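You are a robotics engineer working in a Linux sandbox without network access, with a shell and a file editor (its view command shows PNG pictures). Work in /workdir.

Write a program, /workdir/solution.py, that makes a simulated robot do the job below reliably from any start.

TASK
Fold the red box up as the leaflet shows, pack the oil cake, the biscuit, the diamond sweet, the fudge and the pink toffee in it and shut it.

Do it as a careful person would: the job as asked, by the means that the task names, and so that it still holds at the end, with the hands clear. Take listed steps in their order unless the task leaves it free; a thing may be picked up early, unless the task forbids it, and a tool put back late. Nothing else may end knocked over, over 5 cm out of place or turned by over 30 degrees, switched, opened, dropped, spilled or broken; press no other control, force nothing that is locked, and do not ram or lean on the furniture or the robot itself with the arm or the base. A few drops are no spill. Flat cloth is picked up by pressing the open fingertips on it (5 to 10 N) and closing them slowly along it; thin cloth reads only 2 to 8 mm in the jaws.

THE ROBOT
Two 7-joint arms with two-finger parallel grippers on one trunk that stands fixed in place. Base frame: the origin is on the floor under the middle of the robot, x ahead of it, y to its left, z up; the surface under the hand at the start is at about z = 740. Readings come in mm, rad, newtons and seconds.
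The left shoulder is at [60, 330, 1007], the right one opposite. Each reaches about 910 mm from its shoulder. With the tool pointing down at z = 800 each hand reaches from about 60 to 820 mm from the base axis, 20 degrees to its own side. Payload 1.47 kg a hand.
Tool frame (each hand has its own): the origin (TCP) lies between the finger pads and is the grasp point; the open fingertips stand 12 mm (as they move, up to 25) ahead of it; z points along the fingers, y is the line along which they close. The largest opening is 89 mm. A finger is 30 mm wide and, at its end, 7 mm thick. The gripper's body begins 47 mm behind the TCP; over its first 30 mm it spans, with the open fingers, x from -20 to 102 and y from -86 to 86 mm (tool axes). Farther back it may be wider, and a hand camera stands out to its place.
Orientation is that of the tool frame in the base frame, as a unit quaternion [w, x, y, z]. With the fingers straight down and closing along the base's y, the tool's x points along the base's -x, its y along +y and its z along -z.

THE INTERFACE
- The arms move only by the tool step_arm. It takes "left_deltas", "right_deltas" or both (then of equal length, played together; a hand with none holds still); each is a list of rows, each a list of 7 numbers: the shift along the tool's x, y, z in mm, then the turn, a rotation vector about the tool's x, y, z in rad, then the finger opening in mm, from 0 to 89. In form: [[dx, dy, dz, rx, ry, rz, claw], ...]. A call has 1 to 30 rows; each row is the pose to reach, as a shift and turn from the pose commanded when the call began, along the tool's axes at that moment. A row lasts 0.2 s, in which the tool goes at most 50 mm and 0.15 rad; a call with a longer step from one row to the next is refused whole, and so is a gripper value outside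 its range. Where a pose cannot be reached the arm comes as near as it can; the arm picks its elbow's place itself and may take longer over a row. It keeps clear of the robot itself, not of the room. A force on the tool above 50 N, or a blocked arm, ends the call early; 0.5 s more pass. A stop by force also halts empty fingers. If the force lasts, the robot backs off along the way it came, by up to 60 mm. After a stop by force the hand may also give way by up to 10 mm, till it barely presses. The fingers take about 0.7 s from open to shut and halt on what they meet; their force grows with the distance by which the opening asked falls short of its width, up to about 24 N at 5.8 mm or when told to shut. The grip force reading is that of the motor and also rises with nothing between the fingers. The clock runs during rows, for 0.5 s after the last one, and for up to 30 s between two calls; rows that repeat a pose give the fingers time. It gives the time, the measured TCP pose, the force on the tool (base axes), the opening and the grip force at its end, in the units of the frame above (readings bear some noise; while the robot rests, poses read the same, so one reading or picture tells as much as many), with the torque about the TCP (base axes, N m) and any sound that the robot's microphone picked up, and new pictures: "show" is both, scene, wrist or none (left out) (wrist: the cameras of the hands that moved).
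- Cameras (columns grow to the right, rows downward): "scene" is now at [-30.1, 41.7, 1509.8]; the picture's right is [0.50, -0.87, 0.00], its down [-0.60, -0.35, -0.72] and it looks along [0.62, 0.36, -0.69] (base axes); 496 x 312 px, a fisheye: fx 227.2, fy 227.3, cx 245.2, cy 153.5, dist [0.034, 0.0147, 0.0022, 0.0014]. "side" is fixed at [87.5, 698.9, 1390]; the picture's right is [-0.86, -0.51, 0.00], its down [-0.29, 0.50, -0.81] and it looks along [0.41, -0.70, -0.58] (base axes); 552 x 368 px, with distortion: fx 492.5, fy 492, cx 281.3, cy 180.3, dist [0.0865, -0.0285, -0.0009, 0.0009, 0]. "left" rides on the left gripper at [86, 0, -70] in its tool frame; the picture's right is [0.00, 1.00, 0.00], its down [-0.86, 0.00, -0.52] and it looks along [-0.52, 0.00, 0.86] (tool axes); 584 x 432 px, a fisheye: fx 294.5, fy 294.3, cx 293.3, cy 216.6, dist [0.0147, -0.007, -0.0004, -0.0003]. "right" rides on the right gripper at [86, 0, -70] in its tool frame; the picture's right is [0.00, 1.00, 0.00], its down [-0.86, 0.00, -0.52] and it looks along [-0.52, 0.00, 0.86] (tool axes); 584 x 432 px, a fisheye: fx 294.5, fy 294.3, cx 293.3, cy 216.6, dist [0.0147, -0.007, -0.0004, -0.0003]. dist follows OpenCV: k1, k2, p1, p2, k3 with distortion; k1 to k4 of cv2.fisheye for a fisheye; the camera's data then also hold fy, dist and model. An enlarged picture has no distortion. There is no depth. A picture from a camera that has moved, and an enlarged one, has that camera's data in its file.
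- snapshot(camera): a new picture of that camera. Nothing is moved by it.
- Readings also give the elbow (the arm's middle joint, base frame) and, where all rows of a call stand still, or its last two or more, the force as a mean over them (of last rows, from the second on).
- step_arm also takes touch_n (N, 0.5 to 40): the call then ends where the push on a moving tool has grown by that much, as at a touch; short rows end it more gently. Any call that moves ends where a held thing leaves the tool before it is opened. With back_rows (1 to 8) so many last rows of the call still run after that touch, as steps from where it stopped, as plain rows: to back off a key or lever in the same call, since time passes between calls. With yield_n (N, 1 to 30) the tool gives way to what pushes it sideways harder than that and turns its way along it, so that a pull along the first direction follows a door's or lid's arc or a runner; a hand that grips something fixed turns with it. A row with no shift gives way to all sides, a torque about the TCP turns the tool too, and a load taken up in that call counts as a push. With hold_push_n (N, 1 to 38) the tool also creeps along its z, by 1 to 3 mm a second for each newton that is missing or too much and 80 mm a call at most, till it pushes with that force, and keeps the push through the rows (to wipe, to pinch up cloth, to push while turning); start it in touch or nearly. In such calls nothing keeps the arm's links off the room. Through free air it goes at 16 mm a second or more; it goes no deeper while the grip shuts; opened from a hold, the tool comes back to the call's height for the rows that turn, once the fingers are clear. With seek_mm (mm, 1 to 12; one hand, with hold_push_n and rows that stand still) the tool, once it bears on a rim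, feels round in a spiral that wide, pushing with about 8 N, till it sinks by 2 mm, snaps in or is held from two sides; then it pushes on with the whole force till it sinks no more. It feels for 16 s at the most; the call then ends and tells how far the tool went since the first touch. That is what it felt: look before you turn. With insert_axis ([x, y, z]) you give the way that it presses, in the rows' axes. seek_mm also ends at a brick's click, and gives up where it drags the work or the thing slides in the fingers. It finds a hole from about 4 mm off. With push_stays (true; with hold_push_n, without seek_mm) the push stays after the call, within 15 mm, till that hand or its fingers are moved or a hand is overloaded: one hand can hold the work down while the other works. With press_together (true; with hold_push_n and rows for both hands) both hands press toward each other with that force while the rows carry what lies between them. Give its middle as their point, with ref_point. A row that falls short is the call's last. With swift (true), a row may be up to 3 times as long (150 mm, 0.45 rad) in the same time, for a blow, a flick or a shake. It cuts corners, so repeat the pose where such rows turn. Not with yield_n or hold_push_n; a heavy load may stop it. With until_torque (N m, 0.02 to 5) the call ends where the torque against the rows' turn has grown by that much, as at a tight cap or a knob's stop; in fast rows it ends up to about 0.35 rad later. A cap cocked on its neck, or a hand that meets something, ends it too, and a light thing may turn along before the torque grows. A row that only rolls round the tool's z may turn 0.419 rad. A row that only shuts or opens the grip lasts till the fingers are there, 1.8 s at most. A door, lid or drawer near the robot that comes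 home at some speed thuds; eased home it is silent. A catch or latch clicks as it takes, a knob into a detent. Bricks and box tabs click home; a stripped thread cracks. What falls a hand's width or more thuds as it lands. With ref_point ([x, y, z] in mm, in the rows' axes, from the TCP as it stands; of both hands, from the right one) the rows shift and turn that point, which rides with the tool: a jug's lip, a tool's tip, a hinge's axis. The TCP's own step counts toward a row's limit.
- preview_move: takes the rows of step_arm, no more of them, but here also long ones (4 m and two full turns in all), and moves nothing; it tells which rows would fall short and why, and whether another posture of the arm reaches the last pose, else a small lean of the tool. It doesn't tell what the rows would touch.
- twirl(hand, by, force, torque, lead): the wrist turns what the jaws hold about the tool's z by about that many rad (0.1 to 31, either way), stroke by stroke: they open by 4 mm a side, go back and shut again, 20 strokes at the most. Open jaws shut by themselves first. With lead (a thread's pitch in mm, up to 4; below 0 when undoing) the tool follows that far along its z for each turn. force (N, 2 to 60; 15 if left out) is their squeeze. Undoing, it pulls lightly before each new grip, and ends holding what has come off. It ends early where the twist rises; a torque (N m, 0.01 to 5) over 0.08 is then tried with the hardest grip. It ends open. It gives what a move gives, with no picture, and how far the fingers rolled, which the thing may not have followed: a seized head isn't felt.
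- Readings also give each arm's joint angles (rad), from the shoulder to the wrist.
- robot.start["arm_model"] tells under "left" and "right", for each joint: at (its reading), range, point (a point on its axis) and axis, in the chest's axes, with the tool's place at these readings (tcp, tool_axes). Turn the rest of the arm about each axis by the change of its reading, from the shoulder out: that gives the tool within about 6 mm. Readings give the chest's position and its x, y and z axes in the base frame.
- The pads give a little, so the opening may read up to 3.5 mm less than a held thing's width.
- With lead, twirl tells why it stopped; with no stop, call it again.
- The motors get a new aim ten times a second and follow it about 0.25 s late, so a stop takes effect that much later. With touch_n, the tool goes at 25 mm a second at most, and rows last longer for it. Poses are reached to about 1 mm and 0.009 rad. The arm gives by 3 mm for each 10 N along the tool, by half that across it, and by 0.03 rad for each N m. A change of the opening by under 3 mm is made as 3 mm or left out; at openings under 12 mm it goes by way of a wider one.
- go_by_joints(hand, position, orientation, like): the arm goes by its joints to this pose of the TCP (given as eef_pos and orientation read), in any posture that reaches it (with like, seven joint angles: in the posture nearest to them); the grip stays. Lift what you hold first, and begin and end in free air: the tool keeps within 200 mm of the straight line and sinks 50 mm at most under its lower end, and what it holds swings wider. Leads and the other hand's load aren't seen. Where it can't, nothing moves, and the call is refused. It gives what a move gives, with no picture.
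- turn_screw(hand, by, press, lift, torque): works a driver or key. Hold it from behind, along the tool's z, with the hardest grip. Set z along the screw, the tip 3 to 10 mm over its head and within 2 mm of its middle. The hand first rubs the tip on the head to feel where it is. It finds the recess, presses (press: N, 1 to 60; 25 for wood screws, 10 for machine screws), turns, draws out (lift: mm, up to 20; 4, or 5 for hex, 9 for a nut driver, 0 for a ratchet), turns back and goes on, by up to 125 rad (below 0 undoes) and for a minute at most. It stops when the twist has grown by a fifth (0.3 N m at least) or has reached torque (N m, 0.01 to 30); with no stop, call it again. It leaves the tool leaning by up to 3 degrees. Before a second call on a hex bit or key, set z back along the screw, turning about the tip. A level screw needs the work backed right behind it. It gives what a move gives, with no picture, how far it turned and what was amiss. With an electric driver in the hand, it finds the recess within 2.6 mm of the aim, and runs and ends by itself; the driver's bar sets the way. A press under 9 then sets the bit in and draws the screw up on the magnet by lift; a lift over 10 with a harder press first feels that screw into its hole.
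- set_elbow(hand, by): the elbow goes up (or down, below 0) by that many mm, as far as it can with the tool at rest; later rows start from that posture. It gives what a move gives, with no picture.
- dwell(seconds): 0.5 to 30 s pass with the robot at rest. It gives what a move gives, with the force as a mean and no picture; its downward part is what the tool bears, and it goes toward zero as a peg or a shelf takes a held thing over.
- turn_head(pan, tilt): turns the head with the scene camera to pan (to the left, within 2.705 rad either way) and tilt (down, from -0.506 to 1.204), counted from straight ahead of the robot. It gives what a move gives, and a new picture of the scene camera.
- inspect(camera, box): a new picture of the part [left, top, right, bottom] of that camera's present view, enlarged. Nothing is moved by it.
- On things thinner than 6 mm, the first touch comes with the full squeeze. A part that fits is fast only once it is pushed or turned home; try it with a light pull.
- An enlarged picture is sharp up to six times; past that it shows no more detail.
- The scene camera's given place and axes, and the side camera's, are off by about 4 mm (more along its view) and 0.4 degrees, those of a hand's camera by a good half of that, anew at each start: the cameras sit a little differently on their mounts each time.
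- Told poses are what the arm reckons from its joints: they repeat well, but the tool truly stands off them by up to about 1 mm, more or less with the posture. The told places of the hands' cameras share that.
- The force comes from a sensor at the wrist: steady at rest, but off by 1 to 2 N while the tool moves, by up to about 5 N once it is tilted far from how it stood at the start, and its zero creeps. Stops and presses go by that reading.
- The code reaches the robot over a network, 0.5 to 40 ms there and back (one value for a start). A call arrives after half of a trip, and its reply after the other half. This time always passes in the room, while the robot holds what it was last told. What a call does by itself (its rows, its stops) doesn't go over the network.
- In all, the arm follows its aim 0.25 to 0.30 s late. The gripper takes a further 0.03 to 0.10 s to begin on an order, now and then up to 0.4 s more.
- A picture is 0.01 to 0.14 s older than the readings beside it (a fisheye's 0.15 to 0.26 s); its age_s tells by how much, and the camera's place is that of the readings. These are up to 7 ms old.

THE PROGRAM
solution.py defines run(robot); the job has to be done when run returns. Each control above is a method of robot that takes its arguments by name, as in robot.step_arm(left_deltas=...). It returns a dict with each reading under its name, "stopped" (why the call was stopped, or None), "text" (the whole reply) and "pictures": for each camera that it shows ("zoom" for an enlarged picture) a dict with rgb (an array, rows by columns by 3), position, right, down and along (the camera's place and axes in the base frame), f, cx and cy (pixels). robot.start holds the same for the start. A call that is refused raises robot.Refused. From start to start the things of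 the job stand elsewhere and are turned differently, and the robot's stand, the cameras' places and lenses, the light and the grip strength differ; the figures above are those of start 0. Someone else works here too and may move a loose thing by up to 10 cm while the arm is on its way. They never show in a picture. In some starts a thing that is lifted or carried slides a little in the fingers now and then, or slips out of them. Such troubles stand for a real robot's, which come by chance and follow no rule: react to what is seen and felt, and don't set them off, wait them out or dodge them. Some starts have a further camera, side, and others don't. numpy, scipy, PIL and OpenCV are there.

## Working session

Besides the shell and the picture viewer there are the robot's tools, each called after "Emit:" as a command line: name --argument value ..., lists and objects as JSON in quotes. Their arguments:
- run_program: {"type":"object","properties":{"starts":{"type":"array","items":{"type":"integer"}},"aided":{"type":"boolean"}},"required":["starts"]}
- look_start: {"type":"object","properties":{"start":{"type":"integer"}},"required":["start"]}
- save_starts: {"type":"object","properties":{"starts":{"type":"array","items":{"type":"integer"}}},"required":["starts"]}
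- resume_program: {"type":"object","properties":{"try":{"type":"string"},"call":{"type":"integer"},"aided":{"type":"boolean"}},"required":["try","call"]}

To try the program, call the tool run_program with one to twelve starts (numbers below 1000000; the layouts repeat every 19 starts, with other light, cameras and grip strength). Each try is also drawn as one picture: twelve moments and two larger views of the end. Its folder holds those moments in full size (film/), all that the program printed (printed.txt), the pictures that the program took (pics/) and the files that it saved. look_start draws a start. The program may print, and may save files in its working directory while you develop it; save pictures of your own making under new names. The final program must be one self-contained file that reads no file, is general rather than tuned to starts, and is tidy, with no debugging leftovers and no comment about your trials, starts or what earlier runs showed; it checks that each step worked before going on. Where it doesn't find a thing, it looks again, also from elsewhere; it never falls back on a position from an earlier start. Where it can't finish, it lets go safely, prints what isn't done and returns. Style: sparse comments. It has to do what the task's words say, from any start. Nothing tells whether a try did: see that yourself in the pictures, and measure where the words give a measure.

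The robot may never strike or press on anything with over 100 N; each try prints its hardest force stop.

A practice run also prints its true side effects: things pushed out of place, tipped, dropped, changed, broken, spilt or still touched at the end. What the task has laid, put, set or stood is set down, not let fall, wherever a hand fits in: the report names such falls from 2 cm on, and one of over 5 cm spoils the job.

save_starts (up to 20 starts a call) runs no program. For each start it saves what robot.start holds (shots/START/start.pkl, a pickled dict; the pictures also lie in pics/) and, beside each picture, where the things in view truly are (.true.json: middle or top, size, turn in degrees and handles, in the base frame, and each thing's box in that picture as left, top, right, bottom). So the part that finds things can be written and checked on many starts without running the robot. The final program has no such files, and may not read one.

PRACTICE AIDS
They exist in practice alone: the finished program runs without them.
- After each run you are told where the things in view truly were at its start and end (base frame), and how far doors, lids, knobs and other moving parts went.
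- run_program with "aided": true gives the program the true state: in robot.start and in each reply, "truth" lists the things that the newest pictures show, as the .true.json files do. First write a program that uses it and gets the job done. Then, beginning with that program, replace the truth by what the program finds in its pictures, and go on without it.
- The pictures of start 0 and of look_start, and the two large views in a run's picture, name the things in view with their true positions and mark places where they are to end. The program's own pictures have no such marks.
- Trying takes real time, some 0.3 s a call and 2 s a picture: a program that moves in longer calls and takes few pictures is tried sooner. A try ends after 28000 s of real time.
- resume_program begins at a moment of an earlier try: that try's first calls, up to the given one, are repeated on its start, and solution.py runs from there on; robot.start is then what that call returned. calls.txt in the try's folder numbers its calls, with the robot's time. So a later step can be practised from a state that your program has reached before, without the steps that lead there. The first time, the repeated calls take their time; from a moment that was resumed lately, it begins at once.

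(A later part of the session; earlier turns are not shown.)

Emit:
resume_program --try "059_start8" --call 202 --aided true

```text
start 8: the program ran to its end; ended at 557 s after 37 calls; force stops 0; side effects: none; picture: runs/064_start8/film.png
truly, at the start (base frame, mm): red box middle [477.0, -192.0, 741.0], turned -124.0 degrees; oil cake middle [556.0, 83.0, 762.0], turned -104.0 degrees; red box inside top [479.0, -193.0, 743.0], turned -124.0 degrees; biscuit middle [614.0, 143.0, 756.0], turned -104.0 degrees; diamond sweet middle [636.0, 63.0, 756.0], turned -96.0 degrees; fudge middle [693.0, 123.0, 758.0], turned -20.0 degrees; pink toffee middle [715.0, 43.0, 757.0], turned -111.0 degrees; red box right side middle [417.0, -280.0, 741.0], turned to -0.0 degrees (shut 90.0, open 0.0); red box right back ear middle [505.0, -340.0, 741.0], turned to 0.0 degrees (shut 90.0, open 0.0); red box right front ear middle [329.0, -220.0, 741.0], turned to -0.0 degrees (shut 90.0, open 0.0); red box front wall middle [389.0, -132.0, 741.0], turned to -0.0 degrees (shut 90.0, open 0.0); red box back wall middle [566.0, -252.0, 741.0], turned to -0.0 degrees (shut 90.0, open 0.0); cotton wick middle [445.0, 252.0, 757.0], turned 90.0 degrees; cotton wick middle [395.0, 252.0, 757.0], turned 90.0 degrees; cotton wick middle [495.0, 252.0, 757.0], turned 90.0 degrees; red box wall top middle [366.0, -116.0, 741.0], turned to -0.0 degrees (shut 90.0, open 0.0)
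truly, at the end (base frame, mm): red box middle [453.0, -131.0, 741.0], turned 180.0 degrees; oil cake middle [556.0, 83.0, 762.0], turned -104.0 degrees; red box inside top [453.0, -133.0, 743.0], turned 180.0 degrees; biscuit middle [614.0, 143.0, 756.0], turned -104.0 degrees; diamond sweet middle [636.0, 63.0, 756.0], turned -96.0 degrees; fudge middle [693.0, 123.0, 758.0], turned -20.0 degrees; pink toffee middle [715.0, 43.0, 757.0], turned -111.0 degrees; red box right lid wing middle [373.0, -280.0, 850.0], turned to 84.0 degrees (shut 90.0, open 0.0); red box lid flap middle [452.0, -330.0, 918.0], turned to 59.4 degrees (shut 90.0, open 0.0); red box lid middle [452.0, -295.0, 836.0], turned to 15.0 degrees (shut 90.0, open 0.0); red box right side middle [372.0, -130.0, 767.0], turned to 90.1 degrees (shut 90.0, open 0.0); red box right back ear middle [399.0, -211.0, 766.0], turned to 86.3 degrees (shut 90.0, open 0.0); red box left lid wing middle [529.0, -281.0, 850.0], turned to 92.5 degrees (shut 90.0, open 0.0); red box wall top middle [454.0, -52.0, 792.0], turned to 87.0 degrees (shut 90.0, open 0.0); red box right front ear middle [402.0, -52.0, 766.0], turned to 89.6 degrees (shut 90.0, open 0.0); red box back wall middle [453.0, -232.0, 758.0], turned to 40.0 degrees (shut 90.0, open 0.0)
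truly, parts that move: red box right side turns from 90 (shut) to 0 (open) degrees: -0 at the start, -0 to 157.7 on the way, 90.1 at the end; red box right back ear turns from 90 (shut) to 0 (open) degrees: 0 at the start, -68.4 to 156.7 on the way, 86.3 at the end; red box right front ear turns from 90 (shut) to 0 (open) degrees: -0 at the start, -68.4 to 150.4 on the way, 89.6 at the end; red box front wall turns from 90 (shut) to 0 (open) degrees: -0 at the start, -0 to 90.6 on the way, 89.4 at the end; red box back wall turns from 90 (shut) to 0 (open) degrees: -0 at the start, -0 to 40 on the way, 40 at the end; red box wall top turns from 90 (shut) to 0 (open) degrees: -0 at the start, -0 to 89.4 on the way, 87 at the end; red box left side turns from 90 (shut) to 0 (open) degrees: -0 at the start, -0 to 146.8 on the way, 89.1 at the end; red box inner wall turns from 90 (shut) to 0 (open) degrees: 0 at the start, 0 to 108.8 on the way, 92.2 at the end
```

```bash
cd /workdir; wc -l src/*.py; cat src/1_model.py src/4_poses.py
```

```text
  174 src/1_model.py
  196 src/2_vision.py
   89 src/3_plan.py
  210 src/4_poses.py
  103 src/5_arms.py
  513 src/6_job.py
   14 src/7_run.py
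 1299 total
"""Folds the red mailer box, packs the five sweets in it and shuts it.

Box frame: origin on the table under the middle of the box's floor, +y toward the lid, z up.
A place is (x, y, yaw) on the table, a pose is (position, rotation, finger opening).
Lengths are in mm, angles in degrees.
"""
import re
from collections import namedtuple
from contextlib import contextmanager, suppress

import cv2
import numpy as np
from scipy.ndimage import distance_transform_edt, map_coordinates
from scipy.optimize import least_squares
from scipy.spatial.transform import Rotation

TABLE = 740.0
DOWN = np.diag([-1.0, 1.0, -1.0])
FACING = np.diag([1.0, -1.0, -1.0])
ACROSS = np.array([[0, 1, 0], [1, 0, 0], [0, 0, -1.0]])
SHOULDERS = {'left': np.array([60, 330, 1007.0]), 'right': np.array([60, -330, 1007.0])}
WRIST = 247


class Unfinished(Exception):
    pass


class Stopped(Unfinished):
    pass


def vec(*values):
    return np.array(values, float)


def spin(rotvec):
    return Rotation.from_rotvec(np.radians(rotvec)).as_matrix()


def rx(a):
    return spin([a, 0, 0])


def ry(a):
    return spin([0, a, 0])


def rz(a):
    return spin([0, 0, a])


def cos_sin(a):
    return np.cos(np.radians(a)), np.sin(np.radians(a))


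def bearing(v):
    return np.degrees(np.arctan2(v[1], v[0]))


def wrap(a, middle=0.0, period=360):
    return (a - middle + period / 2) % period - period / 2 + middle


def placed(points, place):
    return points @ rz(place[2]).T + vec(place[0], place[1], TABLE)


def unplaced(points, place):
    return (points - vec(place[0], place[1], TABLE)) @ rz(place[2])


def spread(points, places):
    """The points as they lie at each of the places."""
    c, s = (v[:, None] for v in cos_sin(places[:, 2]))
    x, y = np.transpose(points)[:2]
    return np.stack([places[:, :1] + c * x - s * y, places[:, 1:2] + s * x + c * y], -1)


# ---------------------------------------------------------------- the card

def mirrored(half):
    return half + [(-x, y) for x, y in half[::-1]]


def card_panels():
    """Per panel: its parent, a point on its crease, the axis of its fold, its outline in the flat blank."""
    panels = {
        'floor': (None, (0, -83), (1, 0), mirrored([(81.5, -81.5), (81.5, 81.5)])),
        'back': ('floor', (0, 81.5), (1, 0), mirrored([(81.5, 81.5), (81.5, 131.5)])),
        'lid': ('back', (0, 131.5), (1, 0), mirrored([(77, 131.5), (77, 285)])),
        'tuck': ('lid', (0, 285), (1, 0), mirrored([(71.5, 285), (60.5, 326.5)])),
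        'front': ('floor', (0, -81.5), (-1, 0), mirrored([(81.5, -131.2), (81.5, -81.5)])),
        'top': ('front', (0, -131.2), (-1, 0), mirrored([(78, -138), (78, -131.2)])),
        'inner': ('top', (0, -138), (-1, 0),
                  mirrored([(29, -185), (31, -187.5), (59, -187.5), (61, -185), (75, -185), (78, -138)])),
    }
    side = [(81.5, -78.5), (131, -78.5), (131, 78.5), (81.5, 78.5)]
    wing = [(77, 137.5), (93, 145.5), (106.5, 161.5), (118.5, 184), (118.5, 262), (77, 278)]
    ear = [(85.5, 78), (129.2, 78), (129.2, 115), (120, 136.4), (85.5, 136.4)]
    for s in (1, -1):
        panels['side', s] = ('floor', (81.5 * s, 0), (0, -s), [(s * x, y) for x, y in side][::s])
        panels['wing', s] = ('lid', (77 * s, 0), (0, -s), [(s * x, y) for x, y in wing][::s])
        for e in (1, -1):
            panels['ear', s, e] = (('side', s), (0, 78 * e), (e, 0), [(s * x, e * y) for x, y in ear][::s * e])
    return panels


PANELS = card_panels()


def frame(name, folds):
    """Rotation and shift that take a panel from the flat blank to where the folds put it."""
    if name is None:
        return np.eye(3), np.zeros(3)
    parent, point, axis, _ = PANELS[name]
    rot, shift = frame(parent, folds)
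    if not folds.get(name):
        return rot, shift
    point, turn = vec(*point, 1.5), spin(vec(*axis, 0) * folds[name])
    return rot @ turn, rot @ (point - turn @ point) + shift


def folded(name, points, folds):
    rot, shift = frame(name, folds)
    return points @ rot.T + shift


def lifted(outline, height):
    return np.insert(np.array(outline, float), 2, height, 1)


def card_shapes(folds):
    return [folded(name, lifted(panel[3], 3), folds) for name, panel in PANELS.items()]


def rim(outline, gap):
    """Points along an anticlockwise outline, with their outward normals."""
    points, normals = [], []
    for a, b in zip(np.array(outline, float), np.roll(outline, -1, 0)):
        length = np.linalg.norm(b - a)
        n = max(1, round(length / gap))
        points += [a + (b - a) * (i + 0.5) / n for i in range(n)]
        normals += [vec(b[1] - a[1], a[0] - b[0]) / length] * n
    return np.array(points), np.array(normals)


RIMS = {name: rim(panel[3], 7) for name, panel in PANELS.items()}


# ---------------------------------------------------------------- the sweets

def oblong(half_x, low, high):
    return np.array(mirrored([(half_x, low), (half_x, high)]), float)


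def disc(radius):
    return radius * np.transpose(cos_sin(np.arange(0, 360, 22.5)))


# The jaws close along an outline's y. give is in mm per N, a tone is counted from that of the table.
Sweet = namedtuple('Sweet', 'outline height period grip give slot tone tolerance')
SWEETS = {
    'oil cake': Sweet(disc(23.5), 29, 15, 40, 1.2, (-41, 19, 191), (0.48, -0.36, -0.95), (0.14, 0.22, 0.5)),
    'biscuit': Sweet(disc(24.5), 16, 15, 47.3, 0.27, (-21, -33, 259), (0.25, -0.9, -0.55), (0.17, 0.35, 0.9)),
    'diamond sweet': Sweet(vec((24.3, 15.9), (-10.4, 15.9), (-24.3, -15.9), (10.4, -15.9)), 17, 180, 30.1, 0.27,
                           (6, 27, 204), (0.02, -0.09, 0.1), (0.08, 0.07, 0.42)),
    'fudge': Sweet(oblong(22, -15, 15), 20, 180, 28.3, 0.27, (38, -29, 178), (0.13, 0.03, -1.2), (0.17, 0.21, 0.55)),
    'pink toffee': Sweet(oblong(17, -17, 17), 18, 90, 32.3, 0.27, (47, 29, 180), (0.3, 0.2, -0.1), (0.14, 0.1, 0.45)),
}
BOARD, BOARD_TOP = oblong(75, -120, 120), 8
INSIDE, WALLS = oblong(71, -64, 68), oblong(79, -73, 77)


# ---------------------------------------------------------------- poses in the box frame

AWAY = (vec(0, 400, 300), DOWN, 89)


def reach(opening):
    """How far the fingertips stand ahead of the TCP."""
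    return np.interp(opening, [0, 15, 30, 50, 70, 89], [24.7, 25.1, 25.0, 22.8, 18.8, 12.2])


def tip_at(point, rot, opening, x=0, y=0):
    """The pose that puts the point (x, y) of the fingertips' plane there."""
    return point - rot @ vec(x, y, reach(opening)), rot, opening


def raised(pose, height):
    return pose[0] + vec(0, 0, height), pose[1], pose[2]


def withdrawn(pose, distance):
    return pose[0] - pose[1][:, 2] * distance, pose[1], pose[2]


def between(a, b, t):
    turn = Rotation.from_matrix(a[1].T @ b[1]).as_rotvec()
    return a[0] + (b[0] - a[0]) * t, a[1] @ Rotation.from_rotvec(turn * t).as_matrix(), b[2]


def at_wall(azimuth, poses):
    """Poses made for the wall at +x, carried over to the wall at this azimuth."""
    turn, flip = rz(azimuth), rz(180 if azimuth else 0)
    return [(turn @ position, turn @ rot @ flip, opening) for position, rot, opening in poses]


def finger(x, z, tilt, opening, pad=0, y=0, lean=0):
    """Fingers that close along x and lean toward +x; pad picks the outer (1) or the inner (-1) one."""
    return tip_at(vec(x, y, z), rx(-lean) @ ry(tilt) @ ACROSS, opening, y=pad * opening / 2)


def holder(end, x, y, opening, lean=25):
    """Fingertips' corners on the box's floor, the hand leaning toward the lid (1) or the front (-1)."""
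    return tip_at(vec(x, y, 3), rz(90 - 90 * end) @ rx(-lean) @ ACROSS, opening, x=15)


def behind_wall(radius, angle, gap):
    c, s = cos_sin(angle)
    return 81.5 + radius * c + gap * s, 1.5 + radius * s - gap * c


def crease_path():
    """Under a side that stands a little open, then over with it far past upright, for it springs back."""
    under = [(72, 24, 12), (68, 8, 15), (62, 5, 17), (55, 5, 17), (51, 6, 17), (48, 10, 17), (45, 15, 17),
             (40.5, 21, 17), (34.5, 26, 17), (27.5, 30, 18), (17.5, 33, 20)]
    path = [finger(81.5 + x, z, tilt, 0, y=-15) for x, z, tilt in under]
    for a in [*np.linspace(90, 149, 6), *[152] * 55]:
        gap = np.interp(a, (90, 105, 120, 135, 150), (4, 0, -2, -3, -4))
        path.append(finger(*behind_wall(38, a, gap), np.interp(a, (90, 140), (23, 36)), 0, y=-15))
    path += [finger(*behind_wall(40, a, 12), 30, 0, y=-15) for a in (125, 105, 85)]
    return path + [finger(115, 50, 20, 0), finger(125, 90, 10, 0)]


def ear_path(side, end):
    """One finger sweeps the ear inward, and the jaws pinch it against its side wall."""
    def at(x, y, z=19, opening=24):
        return finger(side * (81.5 + x), z, 0, opening, -side, end * (78 + y), end * 20)

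    path = [at(41, 52, 91), at(41, 52, 66), at(41, 52, 40), at(41, 52), at(22, 57)]
    for a in np.arange(12.5, 126, 12.5):
        c, s = cos_sin(a)
        radius = np.interp(a, (0, 70, 100), (43, 44, 42))
        x = np.interp(a, (0, 60, 70, 100), (13, 8.3, 8, 1)) - radius * s + 1.5 * c
        path.append(at(x, radius * c + 1.5 * s + 14, 19, max(24, np.interp(a, (75, 110), (14, 4)) - x)))
    path += [at(-29, -17, 19, 33), at(-26, -22, 19, 29)] + [at(-23, -24, 19, 26)] * 10
    return path + [at(-31, -14, 19, 36), at(-38, 2, 19, 46), at(-38, 20, 19, 56), at(-36, 32, 33, 56), at(-36, 36, 92, 56)]


def scoop_path(edge, z):
    """Drags the front flap's edge up, slips a corner of the finger under it and swings the flap up."""
    def pad(x, height, tilt, roll, yaw):
        return tip_at(vec(x, -15, height), rz(yaw) @ rx(-roll) @ ry(tilt) @ ACROSS, 40, -15, 20)

    x = edge - 3.6
    path = [pad(edge - 3.6 * t * t, z + 26 * t, 6 + 4 * t, 0, -4 * t) for t in (0.15, 0.4, 0.7, 1, 1, 1)]
    path += [pad(x, 24, 10 + 15 * t, 25 * t, -4) for t in (0.25, 0.5, 0.75, 1, 1, 1)]
    path += [pad(x + 6 * t * t, 24, 25, 25, -4 + 26 * t) for t in (0.25, 0.5, 0.75, 1, 1, 1)]
    for a in (18, 24, 29, 35, 35, 35, 40, 46, 51, 57, 62, 62, 62):
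        c, s = cos_sin(a)
        path.append(pad(83.5 + 98.5 * c, 98.5 * s - 2, 25, 25, 22))
    return path, [pad(161, 90, 25, 20, 15), pad(196, 80, 25, 10, 5), pad(211, 60, 25, 0, 0)]


def roll_path():
    """Raises the front wall, rolls its inner half over the ears and pinches it home."""
    path = [finger(205, 30, 25, 0), finger(190, 16, 25, 0), finger(178, 16, 25, 0)]
    for a, gap in ((26, 14), (38, 13), (50, 12), (64, 10), (78, 8), (90, 5), (100, 2)):
        path.append(finger(*behind_wall(88, a, gap), 25, 0))
    over = [(60, 82, 25, 25), (51, 74, 25, 50), (44, 64, 22, 62), (47, 57, 20, 52), (48, 50, 18, 46), (47, 43, 15, 44),
            (46, 38, 12, 42), (46, 33, 9, 40), (48, 26, 6, 38), (49, 15, 3, 35), (53, 7, 0, 30), (55, 5.5, 0, 28)]
    path += [finger(*waypoint, pad=-1) for waypoint in over]
    return path + [finger(73, 5.5, 0, 18), finger(78, 6, 0, 8), finger(79, 7.5, 0, 0)]


def wall(z, opening, tilt=0, out=0):
    """Astride the front wall, the tray tipped over its front edge by tilt."""
    position, rot, _ = at_wall(-90, [finger(78 + out, z, 0, opening)])[0]
    return folded('floor', position, {'floor': tilt}), rx(tilt) @ rot, opening


def flap(name, angle, opening, **folds):
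    """Astride a wing or the tuck flap, the hand coming from beyond the lid."""
    x, y, azimuth = 0, 303, 90
    if name != 'tuck':
        slant = np.interp(angle, (0, 30, 90), (10, 15, 45))
        x, y, azimuth = name[1] * np.interp(slant, (10, 45), (103, 100)), 243, 90 - name[1] * slant
    rot, shift = frame(name, {**folds, name: angle})
    return tip_at(rot @ vec(x, y, 1.5) + shift, rot @ rz(azimuth - 90) @ rx(-90) @ DOWN, opening)


def wing_path(side):
    """A slanted finger presses a standing wing nearly flat onto the lid, and the lid onto the table."""
    way = [(116, 120), (116, 90), (109, 58), (104, 45), (99, 38), (90, 37), (84, 36.5), (78, 35), (72, 32), (67, 28.5),
           (62, 23), (58, 18), *[(56, 15)] * 45, (60, 32), (75, 50), (90, 75), (90, 120)]
    return [finger(side * x, z, -25 * side, 0, y=215) for x, z in way]


def pusher(gap=0, **folds):
    """Closed fingers on the outside of the lid."""
    slope = sum(folds.values())
    pitch = np.interp(slope, (38, 60, 90, 130, 180), (28, 38, 52, 70, 75))
    point = vec(0, 262, -gap - 7 * abs(cos_sin(slope - pitch)[0]))
    return tip_at(folded('lid', point, folds), rx(pitch - 90) @ DOWN, 0)


def guide(y, z, lean=25):
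    """Closed fingers that slope over the front wall, their upper corner at this point."""
    return tip_at(vec(0, y, z), rx(lean) @ rz(180) @ ACROSS, 0, x=-15)


def tucking_path():
    """Around the tuck flap of the nearly shut lid, and inward with it."""
    arc = [folded('tuck', vec(0, 315, 0), {'back': 90, 'lid': 62, 'tuck': a}) for a in np.linspace(30, 104, 12)]
    return [guide(-80, 68), guide(-112, 80), guide(-125, 112, 35), guide(-105, 138, 40)] + [guide(*p[1:], 40) for p in arc]


# ---------------------------------------------------------------- poses and room for the sweets

CARRY = 66


def grasp(place, lean, z, opening):
    """Fingertips at this height above the table, the camera on the side of the place's yaw."""
    return tip_at(vec(place[0], place[1], TABLE + z), rz(place[2]) @ ry(lean) @ FACING, opening)


def vantage(point, azimuth, z):
    """A pose from which the left camera sees the point, as nearly from above as the arm reaches."""
    way = point[:2] - 20 * vec(*cos_sin(azimuth)) - SHOULDERS['left'][:2]
    most = np.sqrt(690 ** 2 - (TABLE + z + WRIST - SHOULDERS['left'][2]) ** 2)
    return np.r_[SHOULDERS['left'][:2] + way * min(1, most / np.linalg.norm(way)), TABLE + z], rz(azimuth) @ FACING, 89


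def footprint(name, place):
    return spread(SWEETS[name].outline, place[None])[0]


def jaws(opening, thickness):
    return rim(oblong(15, -opening / 2 - thickness, opening / 2 + thickness), 8)[0]


def beyond(points, outline):
    """How far points lie outside a convex outline; below 0 inside it."""
    on, normals = rim(outline, 500)
    return (points @ normals.T - (on * normals).sum(1)).max(-1)


def crowding(points, outlines):
    return sum(np.maximum(5 - beyond(points, outline).min(-1), 0) ** 2 for outline in outlines)


def jutting(points, outline):
    return np.maximum(beyond(points, outline).max(-1) + 3, 0) ** 2


def best_grasp(sweet, place, others, box):
    """Place, lean and opening of the grasp that is best within reach and clear of the others and of the box."""
    options = []
    for azimuth in wrap(place[2] + np.arange(0, 360, sweet.period), 345):
        at = vec(*place[:2], azimuth)
        in_box = np.r_[unplaced(np.r_[place[:2], 0], box)[:2], azimuth - box[2]]
        for gap in (16, 8) if 190 < azimuth < 480 else ():
            opening = np.ptp(sweet.outline[:, 1]) + gap
            cost = crowding(spread(jaws(opening, 10), at[None]), others) + (abs(azimuth - 270) / 100 - gap / 2)
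            if beyond(in_box[:2], WALLS) < 0:
                cost += jutting(spread(jaws(opening, 17), in_box[None]), WALLS) + 100 * (cos_sin(in_box[2])[1] > 0.4)
            for lean in range(-15, 16, 3):
                position, rot, _ = grasp(at, lean, CARRY, opening)
                span = np.linalg.norm(position - WRIST * rot[:, 2] - SHOULDERS['left'])
                options.append((np.sum(cost) + max(span - 695, 0) ** 2 / 10 + abs(lean) / 3, at, lean, opening))
    return min(options, key=lambda option: option[0])[1:]


def free_slot(sweet, others):
    """The place in the box, nearest to the one meant for the sweet, that leaves room for it and the fingers."""
    slots = np.vstack([sweet.slot, np.mgrid[-51:52:3, -45:49:3, 170:271:20].reshape(3, -1).T])
    body, opening = spread(np.vstack([rim(sweet.outline, 8)[0], (0, 0)]), slots), np.ptp(sweet.outline[:, 1]) + 7
    cost = crowding(body, others) + crowding(spread(jaws(opening, 10), slots), others)
    cost += 5 * jutting(body, INSIDE) + 5 * jutting(spread(jaws(opening, 17), slots), WALLS)
    return slots[np.argmin(cost + np.linalg.norm((slots - sweet.slot) / (10, 10, 30), axis=1))]
```

```bash
cd /workdir; cat src/6_job.py
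```

```text
# ---------------------------------------------------------------- the job

class Job(Arms):
    def __init__(self, robot):
        super().__init__(robot)
        self.place, self.folds, self.ground = vec(480, -150, 180), {}, None
        self.board, self.sweets = None, {}

    def world(self, pose):
        return placed(pose[0], self.place), rz(self.place[2]) @ pose[1], pose[2]

    def do(self, **paths):
        self.play({hand: [self.world(pose) for pose in path] for hand, path in paths.items()})

    def slide(self, route, poses):
        """Moves the box over the table by hands that keep these poses on it."""
        paths = {hand: [] for hand in poses}
        for self.place in [*route, route[-1]]:
            for hand, pose in poses.items():
                paths[hand].append(self.world(pose))
        self.play(paths, 12)

    def feel(self, hand, pose, force):
        return self.touch(hand, self.world(pose), force)

    def tip(self, hand, x=0):
        return unplaced(self.fingertip(hand, x), self.place)

    def attempt(self, what, step, *args):
        for _ in range(3):
            try:
                if step(*args):
                    return
            except Stopped:
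                self.let_go()
                self.look()
        raise Unfinished(f'could not {what}')

    def let_go(self):
        """Sets down a sweet that is held, opens both hands a little and takes them up and away."""
        for hand in ('right', 'left'):
            with suppress(Stopped, self.robot.Refused):
                self.aim[hand] = (*self.pose(hand), self.aim[hand][2])
                if hand == 'left' and self.has_sweet():
                    self.touch(hand, raised(self.aim[hand], -100), 1.5)
                free = (*self.aim[hand][:2], min(self.width(hand) + 10, 89))
                self.play({hand: [free] * 3 + [withdrawn(free, 50), raised(withdrawn(free, 50), 70)]}, 20)

    # ------------------------------------------------------------ looking

    def stand_aside(self):
        self.swing('left', (vec(300, 480, 1050), rz(90) @ DOWN, 89))
        self.swing('right', (vec(280, -520, 1050), rz(-90) @ DOWN, 89))

    def find_card(self):
        self.stand_aside()
        for pan, tilt in ((-0.2, 0.95), (-0.7, 0.9), (0.4, 0.9)):
            self.reply = self.robot.turn_head(pan=pan, tilt=tilt)
            pic = self.picture('scene')
            place = match_card(pic, self.folds, self.place)
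            if place is not None:
                self.place = place
                self.ground = self.ground or Ground(pic, place)
                return
        raise Unfinished('the red box was not found')

    def calibrate(self, hand):
        """Finds how a hand's camera sits on its mount, from four views of the flat blank."""
        sign, pics = 1 if hand == 'right' else -1, []
        middle = placed(vec(0, 90 * sign, 270), self.place)
        for x, y, azimuth in ((-130, 60, 120), (50, 60, 120), (50, -30, 10), (-20, -130, -100)):
            way = middle + vec(x, sign * y, 0) - SHOULDERS[hand]
            position = SHOULDERS[hand] + way * min(1, 600 / np.linalg.norm(way))
            position[0] = min(position[0], 540)
            pose = position, rz(sign * azimuth - 180) @ DOWN, 89
            self.play({hand: [pose] * 3})
            pics.append(self.picture(hand))
        place, _, mount, share = fit_card(pics, self.place, self.folds, calibrate=True)
        if share > 0.6:
            self.ground.corner += np.clip(place[:2] - self.place[:2], -10, 10)
            self.place, self.mounts[hand] = place, mount
        else:
            self.find_card()
        return share > 0.6

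    def park(self):
        paths = {}
        for hand, y in (('left', -170), ('right', 200)):
            position, rot, opening = self.aim[hand]
            position, rot = unplaced(position, self.place), rz(-self.place[2]) @ rot
            position[2] = max(position[2], 110)
            azimuth = bearing(rot[:, 0]) if hand == 'left' else 90
            paths[hand] = [(position, rot, opening)] + [(vec(0, y, 200), rz(azimuth - 90) @ ACROSS, 89)] * 3
        self.do(**paths)

    def turn_left(self, azimuth):
        """Turns the parked left hand, so that its camera stands at this azimuth of the box frame."""
        pose = self.world((vec(0, -170, 200), rz(azimuth - 90) @ ACROSS, 89))
        if abs(wrap(bearing(pose[1][:, 0]) - bearing(self.aim['left'][1][:, 0]))) > 30 or self.is_twisted('left'):
            self.swing('left', pose)

    def overview(self):
        if not self.folds.get('back'):
            self.park()
            return self.picture('right')
        if not np.allclose(self.aim['right'][0], self.world(AWAY)[0], atol=30):
            here = unplaced(self.aim['right'][0], self.place)
            self.do(right=[(vec(here[0], max(here[1], 330), 300), AWAY[1], 89), AWAY])
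        return self.view(placed(vec(66, 40, 0), self.place), self.place[2] + 180, 260)

    def look(self, options=None, loose=()):
        """Finds the box anew, with the folds named in options at one of the angles given there."""
        for _ in range(2):
            pics = [self.overview()]
            folds = guess_folds(pics, self.place, self.folds, options or {})
            place, folds, _, share = fit_card(pics, self.place, folds, loose)
            if share > 0.5:
                self.place, self.folds = place, folds
                return
            self.find_card()
        raise Unfinished('the red box does not look as it should')

    # ------------------------------------------------------------ the tray

    def arrange(self):
        """Strokes the blank along with both hands' fingertips, to where both hands can work on it."""
        press = {'left': tip_at(vec(0, -100, 0), rx(12) @ ACROSS, 0, x=-15), 'right': tip_at(vec(0, 190, 0), ACROSS, 0)}
        spots, goal = np.array([pose[0] for pose in press.values()]), self.ground.best(FOLDING)
        for _ in range(14):
            now, best = self.ground.cost(FOLDING, np.array([self.place, goal]))
            if now < best + 20:
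                return
            start, route = self.place, self.ground.route(self.place, goal)
            travel = [np.linalg.norm(placed(spots, place) - placed(spots, start), axis=1).max() for place in route]
            route = route[:max(2, np.searchsorted(np.maximum.accumulate(travel), 100))]
            self.do(**{hand: [raised(pose, z) for z in (40, 15, 7, 4, 2, 0)] for hand, pose in press.items()})
            self.slide(start + (route - start) * OVERSTROKE, press)
            self.do(**{hand: [raised(pose, z) for z in (5, 30)] for hand, pose in press.items()})
            self.place = start + (route[-1] - start) * 0.9
            self.look()
        raise Unfinished('could not slide the blank into reach')

    @contextmanager
    def holding(self, hand, pose, pushes=(9, 17, 24, 28)):
        """Presses the box's floor down, in stages that each take out the sideways load."""
        if not self.feel(hand, raised(pose, -8), 2):
            raise Stopped("the box's floor was not felt")
        strain = self.pose(hand)[1][:, 2] * pushes[-1] * 0.8
        for push in pushes:
            sideways = self.force(hand) * (1, 1, 0)
            strain += sideways
            self.sync(hand)
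            position, rot, opening = self.aim[hand]
            self.play({hand: [(position + sideways * t, rot, opening) for t in (0.5, 1, 1, 1, 1)]},
                      hold_push_n=push, push_stays=True)
        try:
            yield
        finally:
            self.sync(hand)
            here = self.aim[hand]
            self.aim[hand] = (here[0] + strain, *here[1:])
            self.play({hand: [(here[0] + strain / 2, *here[1:])] + [raised(here, z) for z in (0, 8, 20, 20)]})
            self.sync(hand)

    def bite(self, hand, azimuth, edge, force):
        """Slides a pad along the table into a flap's edge till it grips; gives the pad's x and z, or None."""
        def pad(x, z):
            return at_wall(azimuth, [finger(x, z, 6, 40, 1)])[0]

        idle, outward = self.force(hand), rz(self.place[2] + azimuth)[:, 0]
        self.feel(hand, pad(edge + 8, -5), 1.5)
        x, z = edge - 4.5, self.tip(hand)[2] - 3.6
        if z > 1.5:
            return None
        self.do(**{hand: [pad(edge + d, z) for d in (6, 3, -0.5, -4.5, -4.5, -4.5)]})
        for _ in range(3):
            missing = force - (self.force(hand) - idle) @ outward
            if abs(missing) < 1:
                break
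            x -= np.clip(missing / 1.4, -3, 5)
            self.do(**{hand: [pad(x, z)] * 3})
        return (x, z) if (self.force(hand) - idle) @ outward > force / 2 else None

    def lift_side(self, hand, azimuth):
        """Opens a side by the friction of a pad on its edge, far enough for a finger to get under it."""
        def pad(x, z):
            return at_wall(azimuth, [finger(81.5 + x, z, 6, 40, 1)])[0]

        def felt():
            return rz(-azimuth) @ self.tip(hand) + vec(20.8 - 81.5, 0, -2)

        def arc(angles):
            self.do(**{hand: [pad(radius * c, z + 1.5 * min(1, s * 10) + (radius + 3) * s)
                              for c, s in zip(*cos_sin([*angles, angles[-1]]))]})

        grip = self.bite(hand, azimuth, 131.5, 12.5)
        if not grip:
            return False
        error = felt()[0] - 49
        self.place[:2] += rz(self.place[2] + azimuth)[:2, 0] * error
        radius, z = grip[0] - error - 81.5, grip[1]
        arc(np.linspace(4, 32, 8))
        arc(np.linspace(32, 84 - bearing(felt()[::2]), 7)[1:])
        self.do(**{hand: [pad(30, 38.5), pad(38, 39), pad(57, 36)]})
        return True

    def fold_side(self, side):
        worker, helper, azimuth = ('left', 'right', 0) if side > 0 else ('right', 'left', 180)
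        name, hold = ('side', side), holder(side, -20 * side, 0, 0)
        start = at_wall(azimuth, [finger(139.5, 5, 6, 40, 1)])[0]
        flat = self.folds.get(name, 0) < 12
        self.turn_left(90 * side)
        self.do(**{helper: [raised(hold, 60), raised(hold, 4)], worker: [raised(start, 90)] + [start] * 2 * flat})
        with self.holding(helper, hold):
            if not flat or self.lift_side(worker, azimuth):
                self.do(**{worker: at_wall(azimuth, crease_path())})
                self.folds.update({name: 88, ('ear', side, 1): -17, ('ear', side, -1): -17})
            self.do(**{worker: [raised(start, 90)]})
        self.look({name: range(0, 101, 10)}, [name])
        return self.folds[name] > 80

    def fold_ear(self, side, end):
        worker, helper = ('right', 'left')[::end]
        name, hold, path = ('ear', side, end), holder(-end, -20 * side, -30 * end, 60), ear_path(side, end)
        self.turn_left(-90 * end)
        self.do(**{helper: [raised(hold, 70), raised(hold, 4)], worker: path[:2]})
        with self.holding(helper, hold, (9, 17, 24)):
            self.do(**{worker: path[2:]})
        self.folds[name], before = 82, self.place
        self.look({name: (-20, 0, 20, 40)}, [('side', 1), ('side', -1)])
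        return self.folds[name] > 60 and (np.abs(self.place - before) < (6, 6, 3)).all()

    def lift_front(self):
        hold, start = holder(1, 0, 35, 50), at_wall(-90, [finger(194, 5, 6, 40, 1)])[0]
        self.turn_left(180)
        self.do(right=[raised(hold, 70), raised(hold, 4)], left=[raised(start, 90), start, start])
        with self.holding('right', hold):
            grip = self.bite('left', -90, 186, 10)
            for path in scoop_path(*grip) if grip else [[raised(start, 90)]]:
                self.do(left=at_wall(-90, path))
        self.folds.update(front=21 * bool(grip), top=5, inner=5)
        self.look({'front': range(0, 41, 10)}, ['front'])
        return self.folds['front'] > 10

    def roll_front(self):
        hold, path = holder(1, 0, 35, 50), at_wall(-90, roll_path())
        self.turn_left(180)
        self.do(right=[raised(hold, 70), raised(hold, 4)], left=[raised(path[0], 80), path[0]])
        with self.holding('right', hold):
            self.do(left=path)
            home = any(self.pinch_home(out) for out in (4, 6, 8))
            self.do(left=[wall(8, 12)] * 2 + [wall(z, 40, out=-8) for z in (8, 8, 90)])
            home = home and self.lock_tabs()
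        if home:
            self.folds.update(dict.fromkeys(['front', 'top', 'inner', ('side', 1), ('side', -1)], 90))
        self.look(None if home else dict.fromkeys(('front', 'top', 'inner'), range(0, 91, 10)))
        return home

    def pinch_home(self, out):
        """Lifts the inner wall a little as the jaws close on it, for its tabs scrape over the floor."""
        self.do(left=[wall(9, 0, out=2)] * 2 + [wall(11, 0, out=out)] * 3 + [wall(8, 0, out=1)] * 2)
        return 7 < self.width('left') < 13

    def lock_tabs(self):
        """Presses the front wall's top down, which snaps the inner wall's tabs into their slots."""
        self.do(left=[wall(90, 0), wall(70, 0), wall(62, 0)])
        if not self.feel('left', wall(45, 0), 3):
            self.do(left=[wall(80, 0)])
            return False
        self.do(left=[wall(z, 0) for z in (50, 46, 42, 38) for _ in range(4)])
        height = self.tip('left')[2]
        self.do(left=[wall(60, 0), wall(80, 0)])
        return 49 < height < 54.5

    def fold_tray(self):
        self.find_card()
        self.attempt('see the blank clearly', self.calibrate, 'right')
        self.look()
        self.arrange()
        self.attempt('see the blank clearly', self.calibrate, 'left')
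        self.look()
        for side in (1, -1):
            self.attempt('fold a side up', self.fold_side, side)
        for end in (1, -1):
            for side in (-1, 1):
                self.attempt('fold an ear in', self.fold_ear, side, end)
        self.attempt('lift the front flap', self.lift_front)
        self.attempt('roll the front wall over', self.roll_front)

    # ------------------------------------------------------------ the lid

    def grip_wall(self):
        self.fly(self.world(wall(80, 40)))
        self.do(left=[wall(12, 40), wall(12, 0), wall(12, 0)])
        return 7 < self.width('left') < 13

    def release_wall(self):
        self.do(left=[wall(12, 30)] * 3 + [wall(90, 30)])

    def tip_tray(self, tilts, **others):
        self.do(left=[wall(12, 0, tilt) for tilt in tilts], **others)

    def take_flap(self, name):
        """Grips a wing or the tuck flap and raises the lid by it; a lid that lies low is tipped up first."""
        back, angle = self.folds.get('back', 0), self.folds.get(name, 0)
        tilt = (30 - back) * (back < 27)
        opening, back = (60, back) if tilt else (89, max(back + 5, 35))
        start = flap(name, angle, opening, floor=tilt, back=back)
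        self.do(right=[raised(withdrawn(start, 100), 60)])
        if tilt:
            self.tip_tray(np.linspace(0, tilt, 8))
        self.do(right=[withdrawn(start, 80), start] + [flap(name, angle, 0, floor=tilt, back=back)] * 2)
        held = 1.5 < self.width('right') < 6
        if not held:
            self.do(right=[start, start, withdrawn(start, 80)])
        if tilt:
            steps = np.linspace(0, 1, 7)
            follow = [flap(name, angle, 0, floor=tilt * (1 - t), back=back + (50 - back) * t) for t in steps]
            self.tip_tray(tilt * (1 - steps), **{'right': follow} if held else {})
        return held

    def fold_wing(self, side):
        name = ('wing', side)
        if not self.take_flap(name):
            return False
        back, angle = 50 if side > 0 else 45, self.folds.get(name, 0)
        if self.folds.get('back', 0) < 27:
            self.do(right=[flap(name, angle, 0, back=a) for a in [*range(50, 90, 7), *[90] * 12, *range(85, 50, -7)]])
            self.folds['back'] = 32
        self.do(right=[flap(name, a, 4, back=back) for a in [angle] * 3 + [*np.linspace(angle, 90, 12)]])
        self.do(right=[flap(name, a, 0, back=back) for a in [90, 90, *np.linspace(90, 132, 8), *[132] * 8]])
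        held = self.width('right') > 1.5
        free = flap(name, 75, 40, back=back)
        self.do(right=[flap(name, a, 4, back=back) for a in np.linspace(132, 75, 7)] + [free, free, withdrawn(free, 90)])
        self.folds[name] = 72 * held
        return held

    def fold_tuck(self):
        if not self.take_flap('tuck'):
            return False
        angles = [*np.linspace(self.folds.get('tuck', 0), 105, 11), *[105] * 25]
        self.do(right=[flap('tuck', a, 0, back=np.interp(a, (0, 60, 105), (35, 32, 18))) for a in angles])
        held = self.width('right') > 1.5
        free = flap('tuck', 62, 50, back=24)
        self.do(right=[flap('tuck', *a[:2], back=a[2]) for a in np.linspace((100, 0, 19), (62, 0, 24), 6)]
                + [free, free, withdrawn(free, 70)])
        self.folds.update(tuck=60 * held, back=22)
        return held

    def crease_wings(self):
        """The wings only slip in past the side walls if they lean a little inward."""
        self.do(right=[(vec(0, 260, 200), ACROSS, 0)] + wing_path(1) + wing_path(-1) + [(vec(0, 330, 200), DOWN, 0)])
        self.folds.update({('wing', 1): 92, ('wing', -1): 92})

    def raise_lid(self):
        """Tips the tray to get under the lid, and creases the back wall so that the lid stays up."""
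        start = pusher(30, floor=25, back=8)
        self.do(right=[raised(withdrawn(start, 70), 40)])
        self.tip_tray(np.linspace(0, 25, 7), right=[withdrawn(start, 70)])
        self.do(right=[start, pusher(15, floor=25, back=13), pusher(floor=25, back=13)])
        tilts = np.linspace(25, 0, 6)
        self.tip_tray(tilts, right=[pusher(floor=tilt, back=45 - 1.28 * tilt) for tilt in tilts])
        self.do(right=[pusher(back=back, lid=lid) for back, lid in [*np.linspace((45, 0), (90, 15), 10), *[(90, 15)] * 15]])
        self.do(right=[pusher(gap, back=back, lid=lid) for gap, back, lid in np.linspace((0, 90, 15), (15, 40, 5), 7)])
        self.do(right=[withdrawn(pusher(35, back=40), 70)])
        self.folds['back'] = 40

    def fold_lid(self):
        flaps = [('wing', 1), ('wing', -1), 'tuck']
        if self.grip_wall():
            self.slide(np.linspace(self.place, self.ground.best(PACKING), 6), {'left': wall(12, 0)})
            self.do(right=[(vec(60, 300, 280), flap(('wing', 1), 0, 60, back=80)[1], 60)])
            if all(self.folds.get(('wing', side), 0) > 60 or self.fold_wing(side) for side in (1, -1)) and self.fold_tuck():
                self.crease_wings()
                self.raise_lid()
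        self.release_wall()
        self.look({'back': range(0, 71, 10), **dict.fromkeys(flaps, (0, 25, 50))}, ['back'])
        return min(self.folds.get(name, 0) for name in flaps) > 80

    # ------------------------------------------------------------ the sweets

    def has_sweet(self):
        return self.width('left') > 14 and self.reply['left_grasp_force'] > 1.2

    def in_box(self, name):
        """The sweet's outline in the box frame."""
        return unplaced(lifted(footprint(name, self.sweets[name]), 0), self.place)[:, :2]

    def view(self, point, azimuth, z=190):
        self.fly(vantage(point, azimuth, z))
        return self.picture('left')

    def find_sweets(self):
        for point in (vec(560, 150), vec(450, 300), vec(700, 100), vec(450, 0)):
            self.board = find_board(self.view(point, 200, 280), point)
            if self.board is not None:
                self.sweets = dict.fromkeys(SWEETS, self.board)
                return
        raise Unfinished('the board with the sweets was not found')

    def seek(self, pic, name, near):
        """Tells whether the picture shows the sweet about there, and notes its place."""
        base = 3 if beyond(unplaced(np.r_[near[:2], 0], self.place)[:2], WALLS) < 0 else BOARD_TOP
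        place, score = find_sweet(pic, SWEETS[name], near, base)
        if score > 0.33:
            self.sweets[name] = place
        return score > 0.33

    def spot(self, name):
        """Looks for a sweet where it was last, from other sides, and then all along the way to the box."""
        last = self.sweets[name]
        views = [(last, 0), (last, -70), (last, 70)] + [(point, 0) for point in np.linspace(self.place, self.board, 4)]
        while views:
            point, turn = views.pop(0)
            near_box = np.linalg.norm(point[:2] - self.place[:2]) < 130
            pic = self.view(point, (self.place[2] + 200 if near_box else 270) + turn)
            if not self.seek(pic, name, point):
                continue
            for other, place in self.sweets.items():
                if other != name and np.linalg.norm(place[:2] - point[:2]) < 130:
                    self.seek(pic, other, place)
            if np.linalg.norm(self.sweets[name][:2] - point[:2]) < 45 or len(views) < 2:
                return
            views[0] = (self.sweets[name], turn)
        raise Unfinished(f'the {name} was not found')

    def squeeze(self, sweet):
        """Closes the jaws by steps till they hold the sweet lightly."""
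        (position, rot, _), opening = self.aim['left'], sweet.grip
        for _ in range(8):
            self.play({'left': [(position, rot, opening + gap) for gap in (5, 5, 0, 0)]})
            force = self.reply['left_grasp_force']
            if force > 2.8:
                return True
            opening = max(opening - (5 - force) * sweet.give, 15)
        return False

    def pick(self, name, place, lean, opening):
        self.fly(grasp(place, lean, CARRY, opening))
        self.play({'left': [grasp(place, lean, 45, opening)]})
        self.touch('left', grasp(place, lean, -3, opening), 2, 2.5)
        z = self.fingertip('left')[2] - TABLE + 2.5
        if z < 18:
            self.play({'left': [(*grasp(place, lean, z, SWEETS[name].grip)[:2], opening)] * 2})
            if self.squeeze(SWEETS[name]):
                opening = self.aim['left'][2]
            else:
                self.play({'left': [(*self.aim['left'][:2], opening)] * 3})
        self.play({'left': [grasp(place, lean, height, opening) for height in (z + 3, z + 12, CARRY)]}, 25)
        return self.has_sweet()

    def put(self, name, place, lean):
        """Sets the sweet down by touch; keeps it if it would stand higher than the box's walls."""
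        sweet, opening = SWEETS[name], self.aim['left'][2]
        self.fly(grasp(place, lean, CARRY, opening))
        if self.has_sweet():
            self.touch('left', grasp(place, lean, 0, opening), 1.5, 2)
            if self.fingertip('left')[2] - TABLE + sweet.height < 48:
                opening = max(np.ptp(sweet.outline[:, 1]), opening) + 7
                self.play({'left': [(*raised(self.aim['left'], 0.7)[:2], opening)] * 4})
                self.sweets[name] = place
            self.play({'left': [grasp(place, lean, CARRY, opening)]}, 15)
        return not self.has_sweet()

    def pack(self, name):
        sweet = SWEETS[name]
        for _ in range(5):
            self.spot(name)
            if beyond(self.in_box(name), INSIDE).max() < 3:
                return
            others = [other for other in SWEETS if other != name]
            place, lean, opening = best_grasp(sweet, self.sweets[name], [footprint(n, self.sweets[n]) for n in others], self.place)
            if self.pick(name, place, lean, opening):
                slot = free_slot(sweet, [self.in_box(other) for other in others])
                if not self.put(name, np.r_[placed(np.r_[slot[:2], 0], self.place)[:2], slot[2] + self.place[2]], lean):
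                    self.put(name, place, lean)
                self.look(loose=['back'])
        raise Unfinished(f'could not pack the {name}')

    # ------------------------------------------------------------ shutting

    def push_lid(self, start, end, *guides):
        """Pushes the lid between these angles of back wall and lid, the left hand along; tells whether it went freely."""
        paths = {'right': [pusher(back=back, lid=lid) for back, lid in np.linspace(start, end, 8)]}
        if guides:
            paths['left'] = [between(*guides, t) for t in np.linspace(0, 1, 8)]
        return not self.play({hand: [*map(self.world, path)] for hand, path in paths.items()}, 5, touch_n=10)

    def tuck_in(self):
        """Leads the tuck flap down behind the front wall, against which it then springs and holds the lid."""
        path = tucking_path()
        self.do(left=path)
        if self.push_lid((90, 62), (90, 75), path[-1], guide(-65, 64)) and self.push_lid((90, 75), (90, 80)):
            self.do(left=[guide(-67.5, 65), guide(-78.5, 62), guide(-78.5, 55)])
            return self.push_lid((90, 80), (90, 93))
        return False

    def shut(self):
        back, lid = self.folds['back'], self.folds.get('lid', 0)
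        start, upright = pusher(35, back=back, lid=lid), (90, max(lid, 35))
        self.fly(self.world(guide(-110, 130)))
        self.do(left=[guide(-76, 80), guide(-76, 63)], right=[raised(withdrawn(start, 70), 40), withdrawn(start, 70), start])
        if self.feel('left', guide(-76, 45), 2):
            self.do(left=[raised(guide(-76, self.tip('left', -15)[2]), -4)] * 2, right=[pusher(back=back, lid=lid)])
            if self.push_lid((back, lid), upright) and self.push_lid(upright, (90, 62)) and self.tuck_in():
                self.robot.dwell(seconds=8)
                self.folds.update(back=90, lid=90)
        self.play({'right': [withdrawn(self.aim['right'], distance) for distance in (10, 40, 160)]}, 15)
        self.do(left=[guide(-100, 77), guide(-152, 157)])
        self.look({'back': range(30, 91, 10), 'lid': range(0, 91, 10)}, ['back', 'lid'])
        return self.folds['back'] + self.folds['lid'] > 174
```

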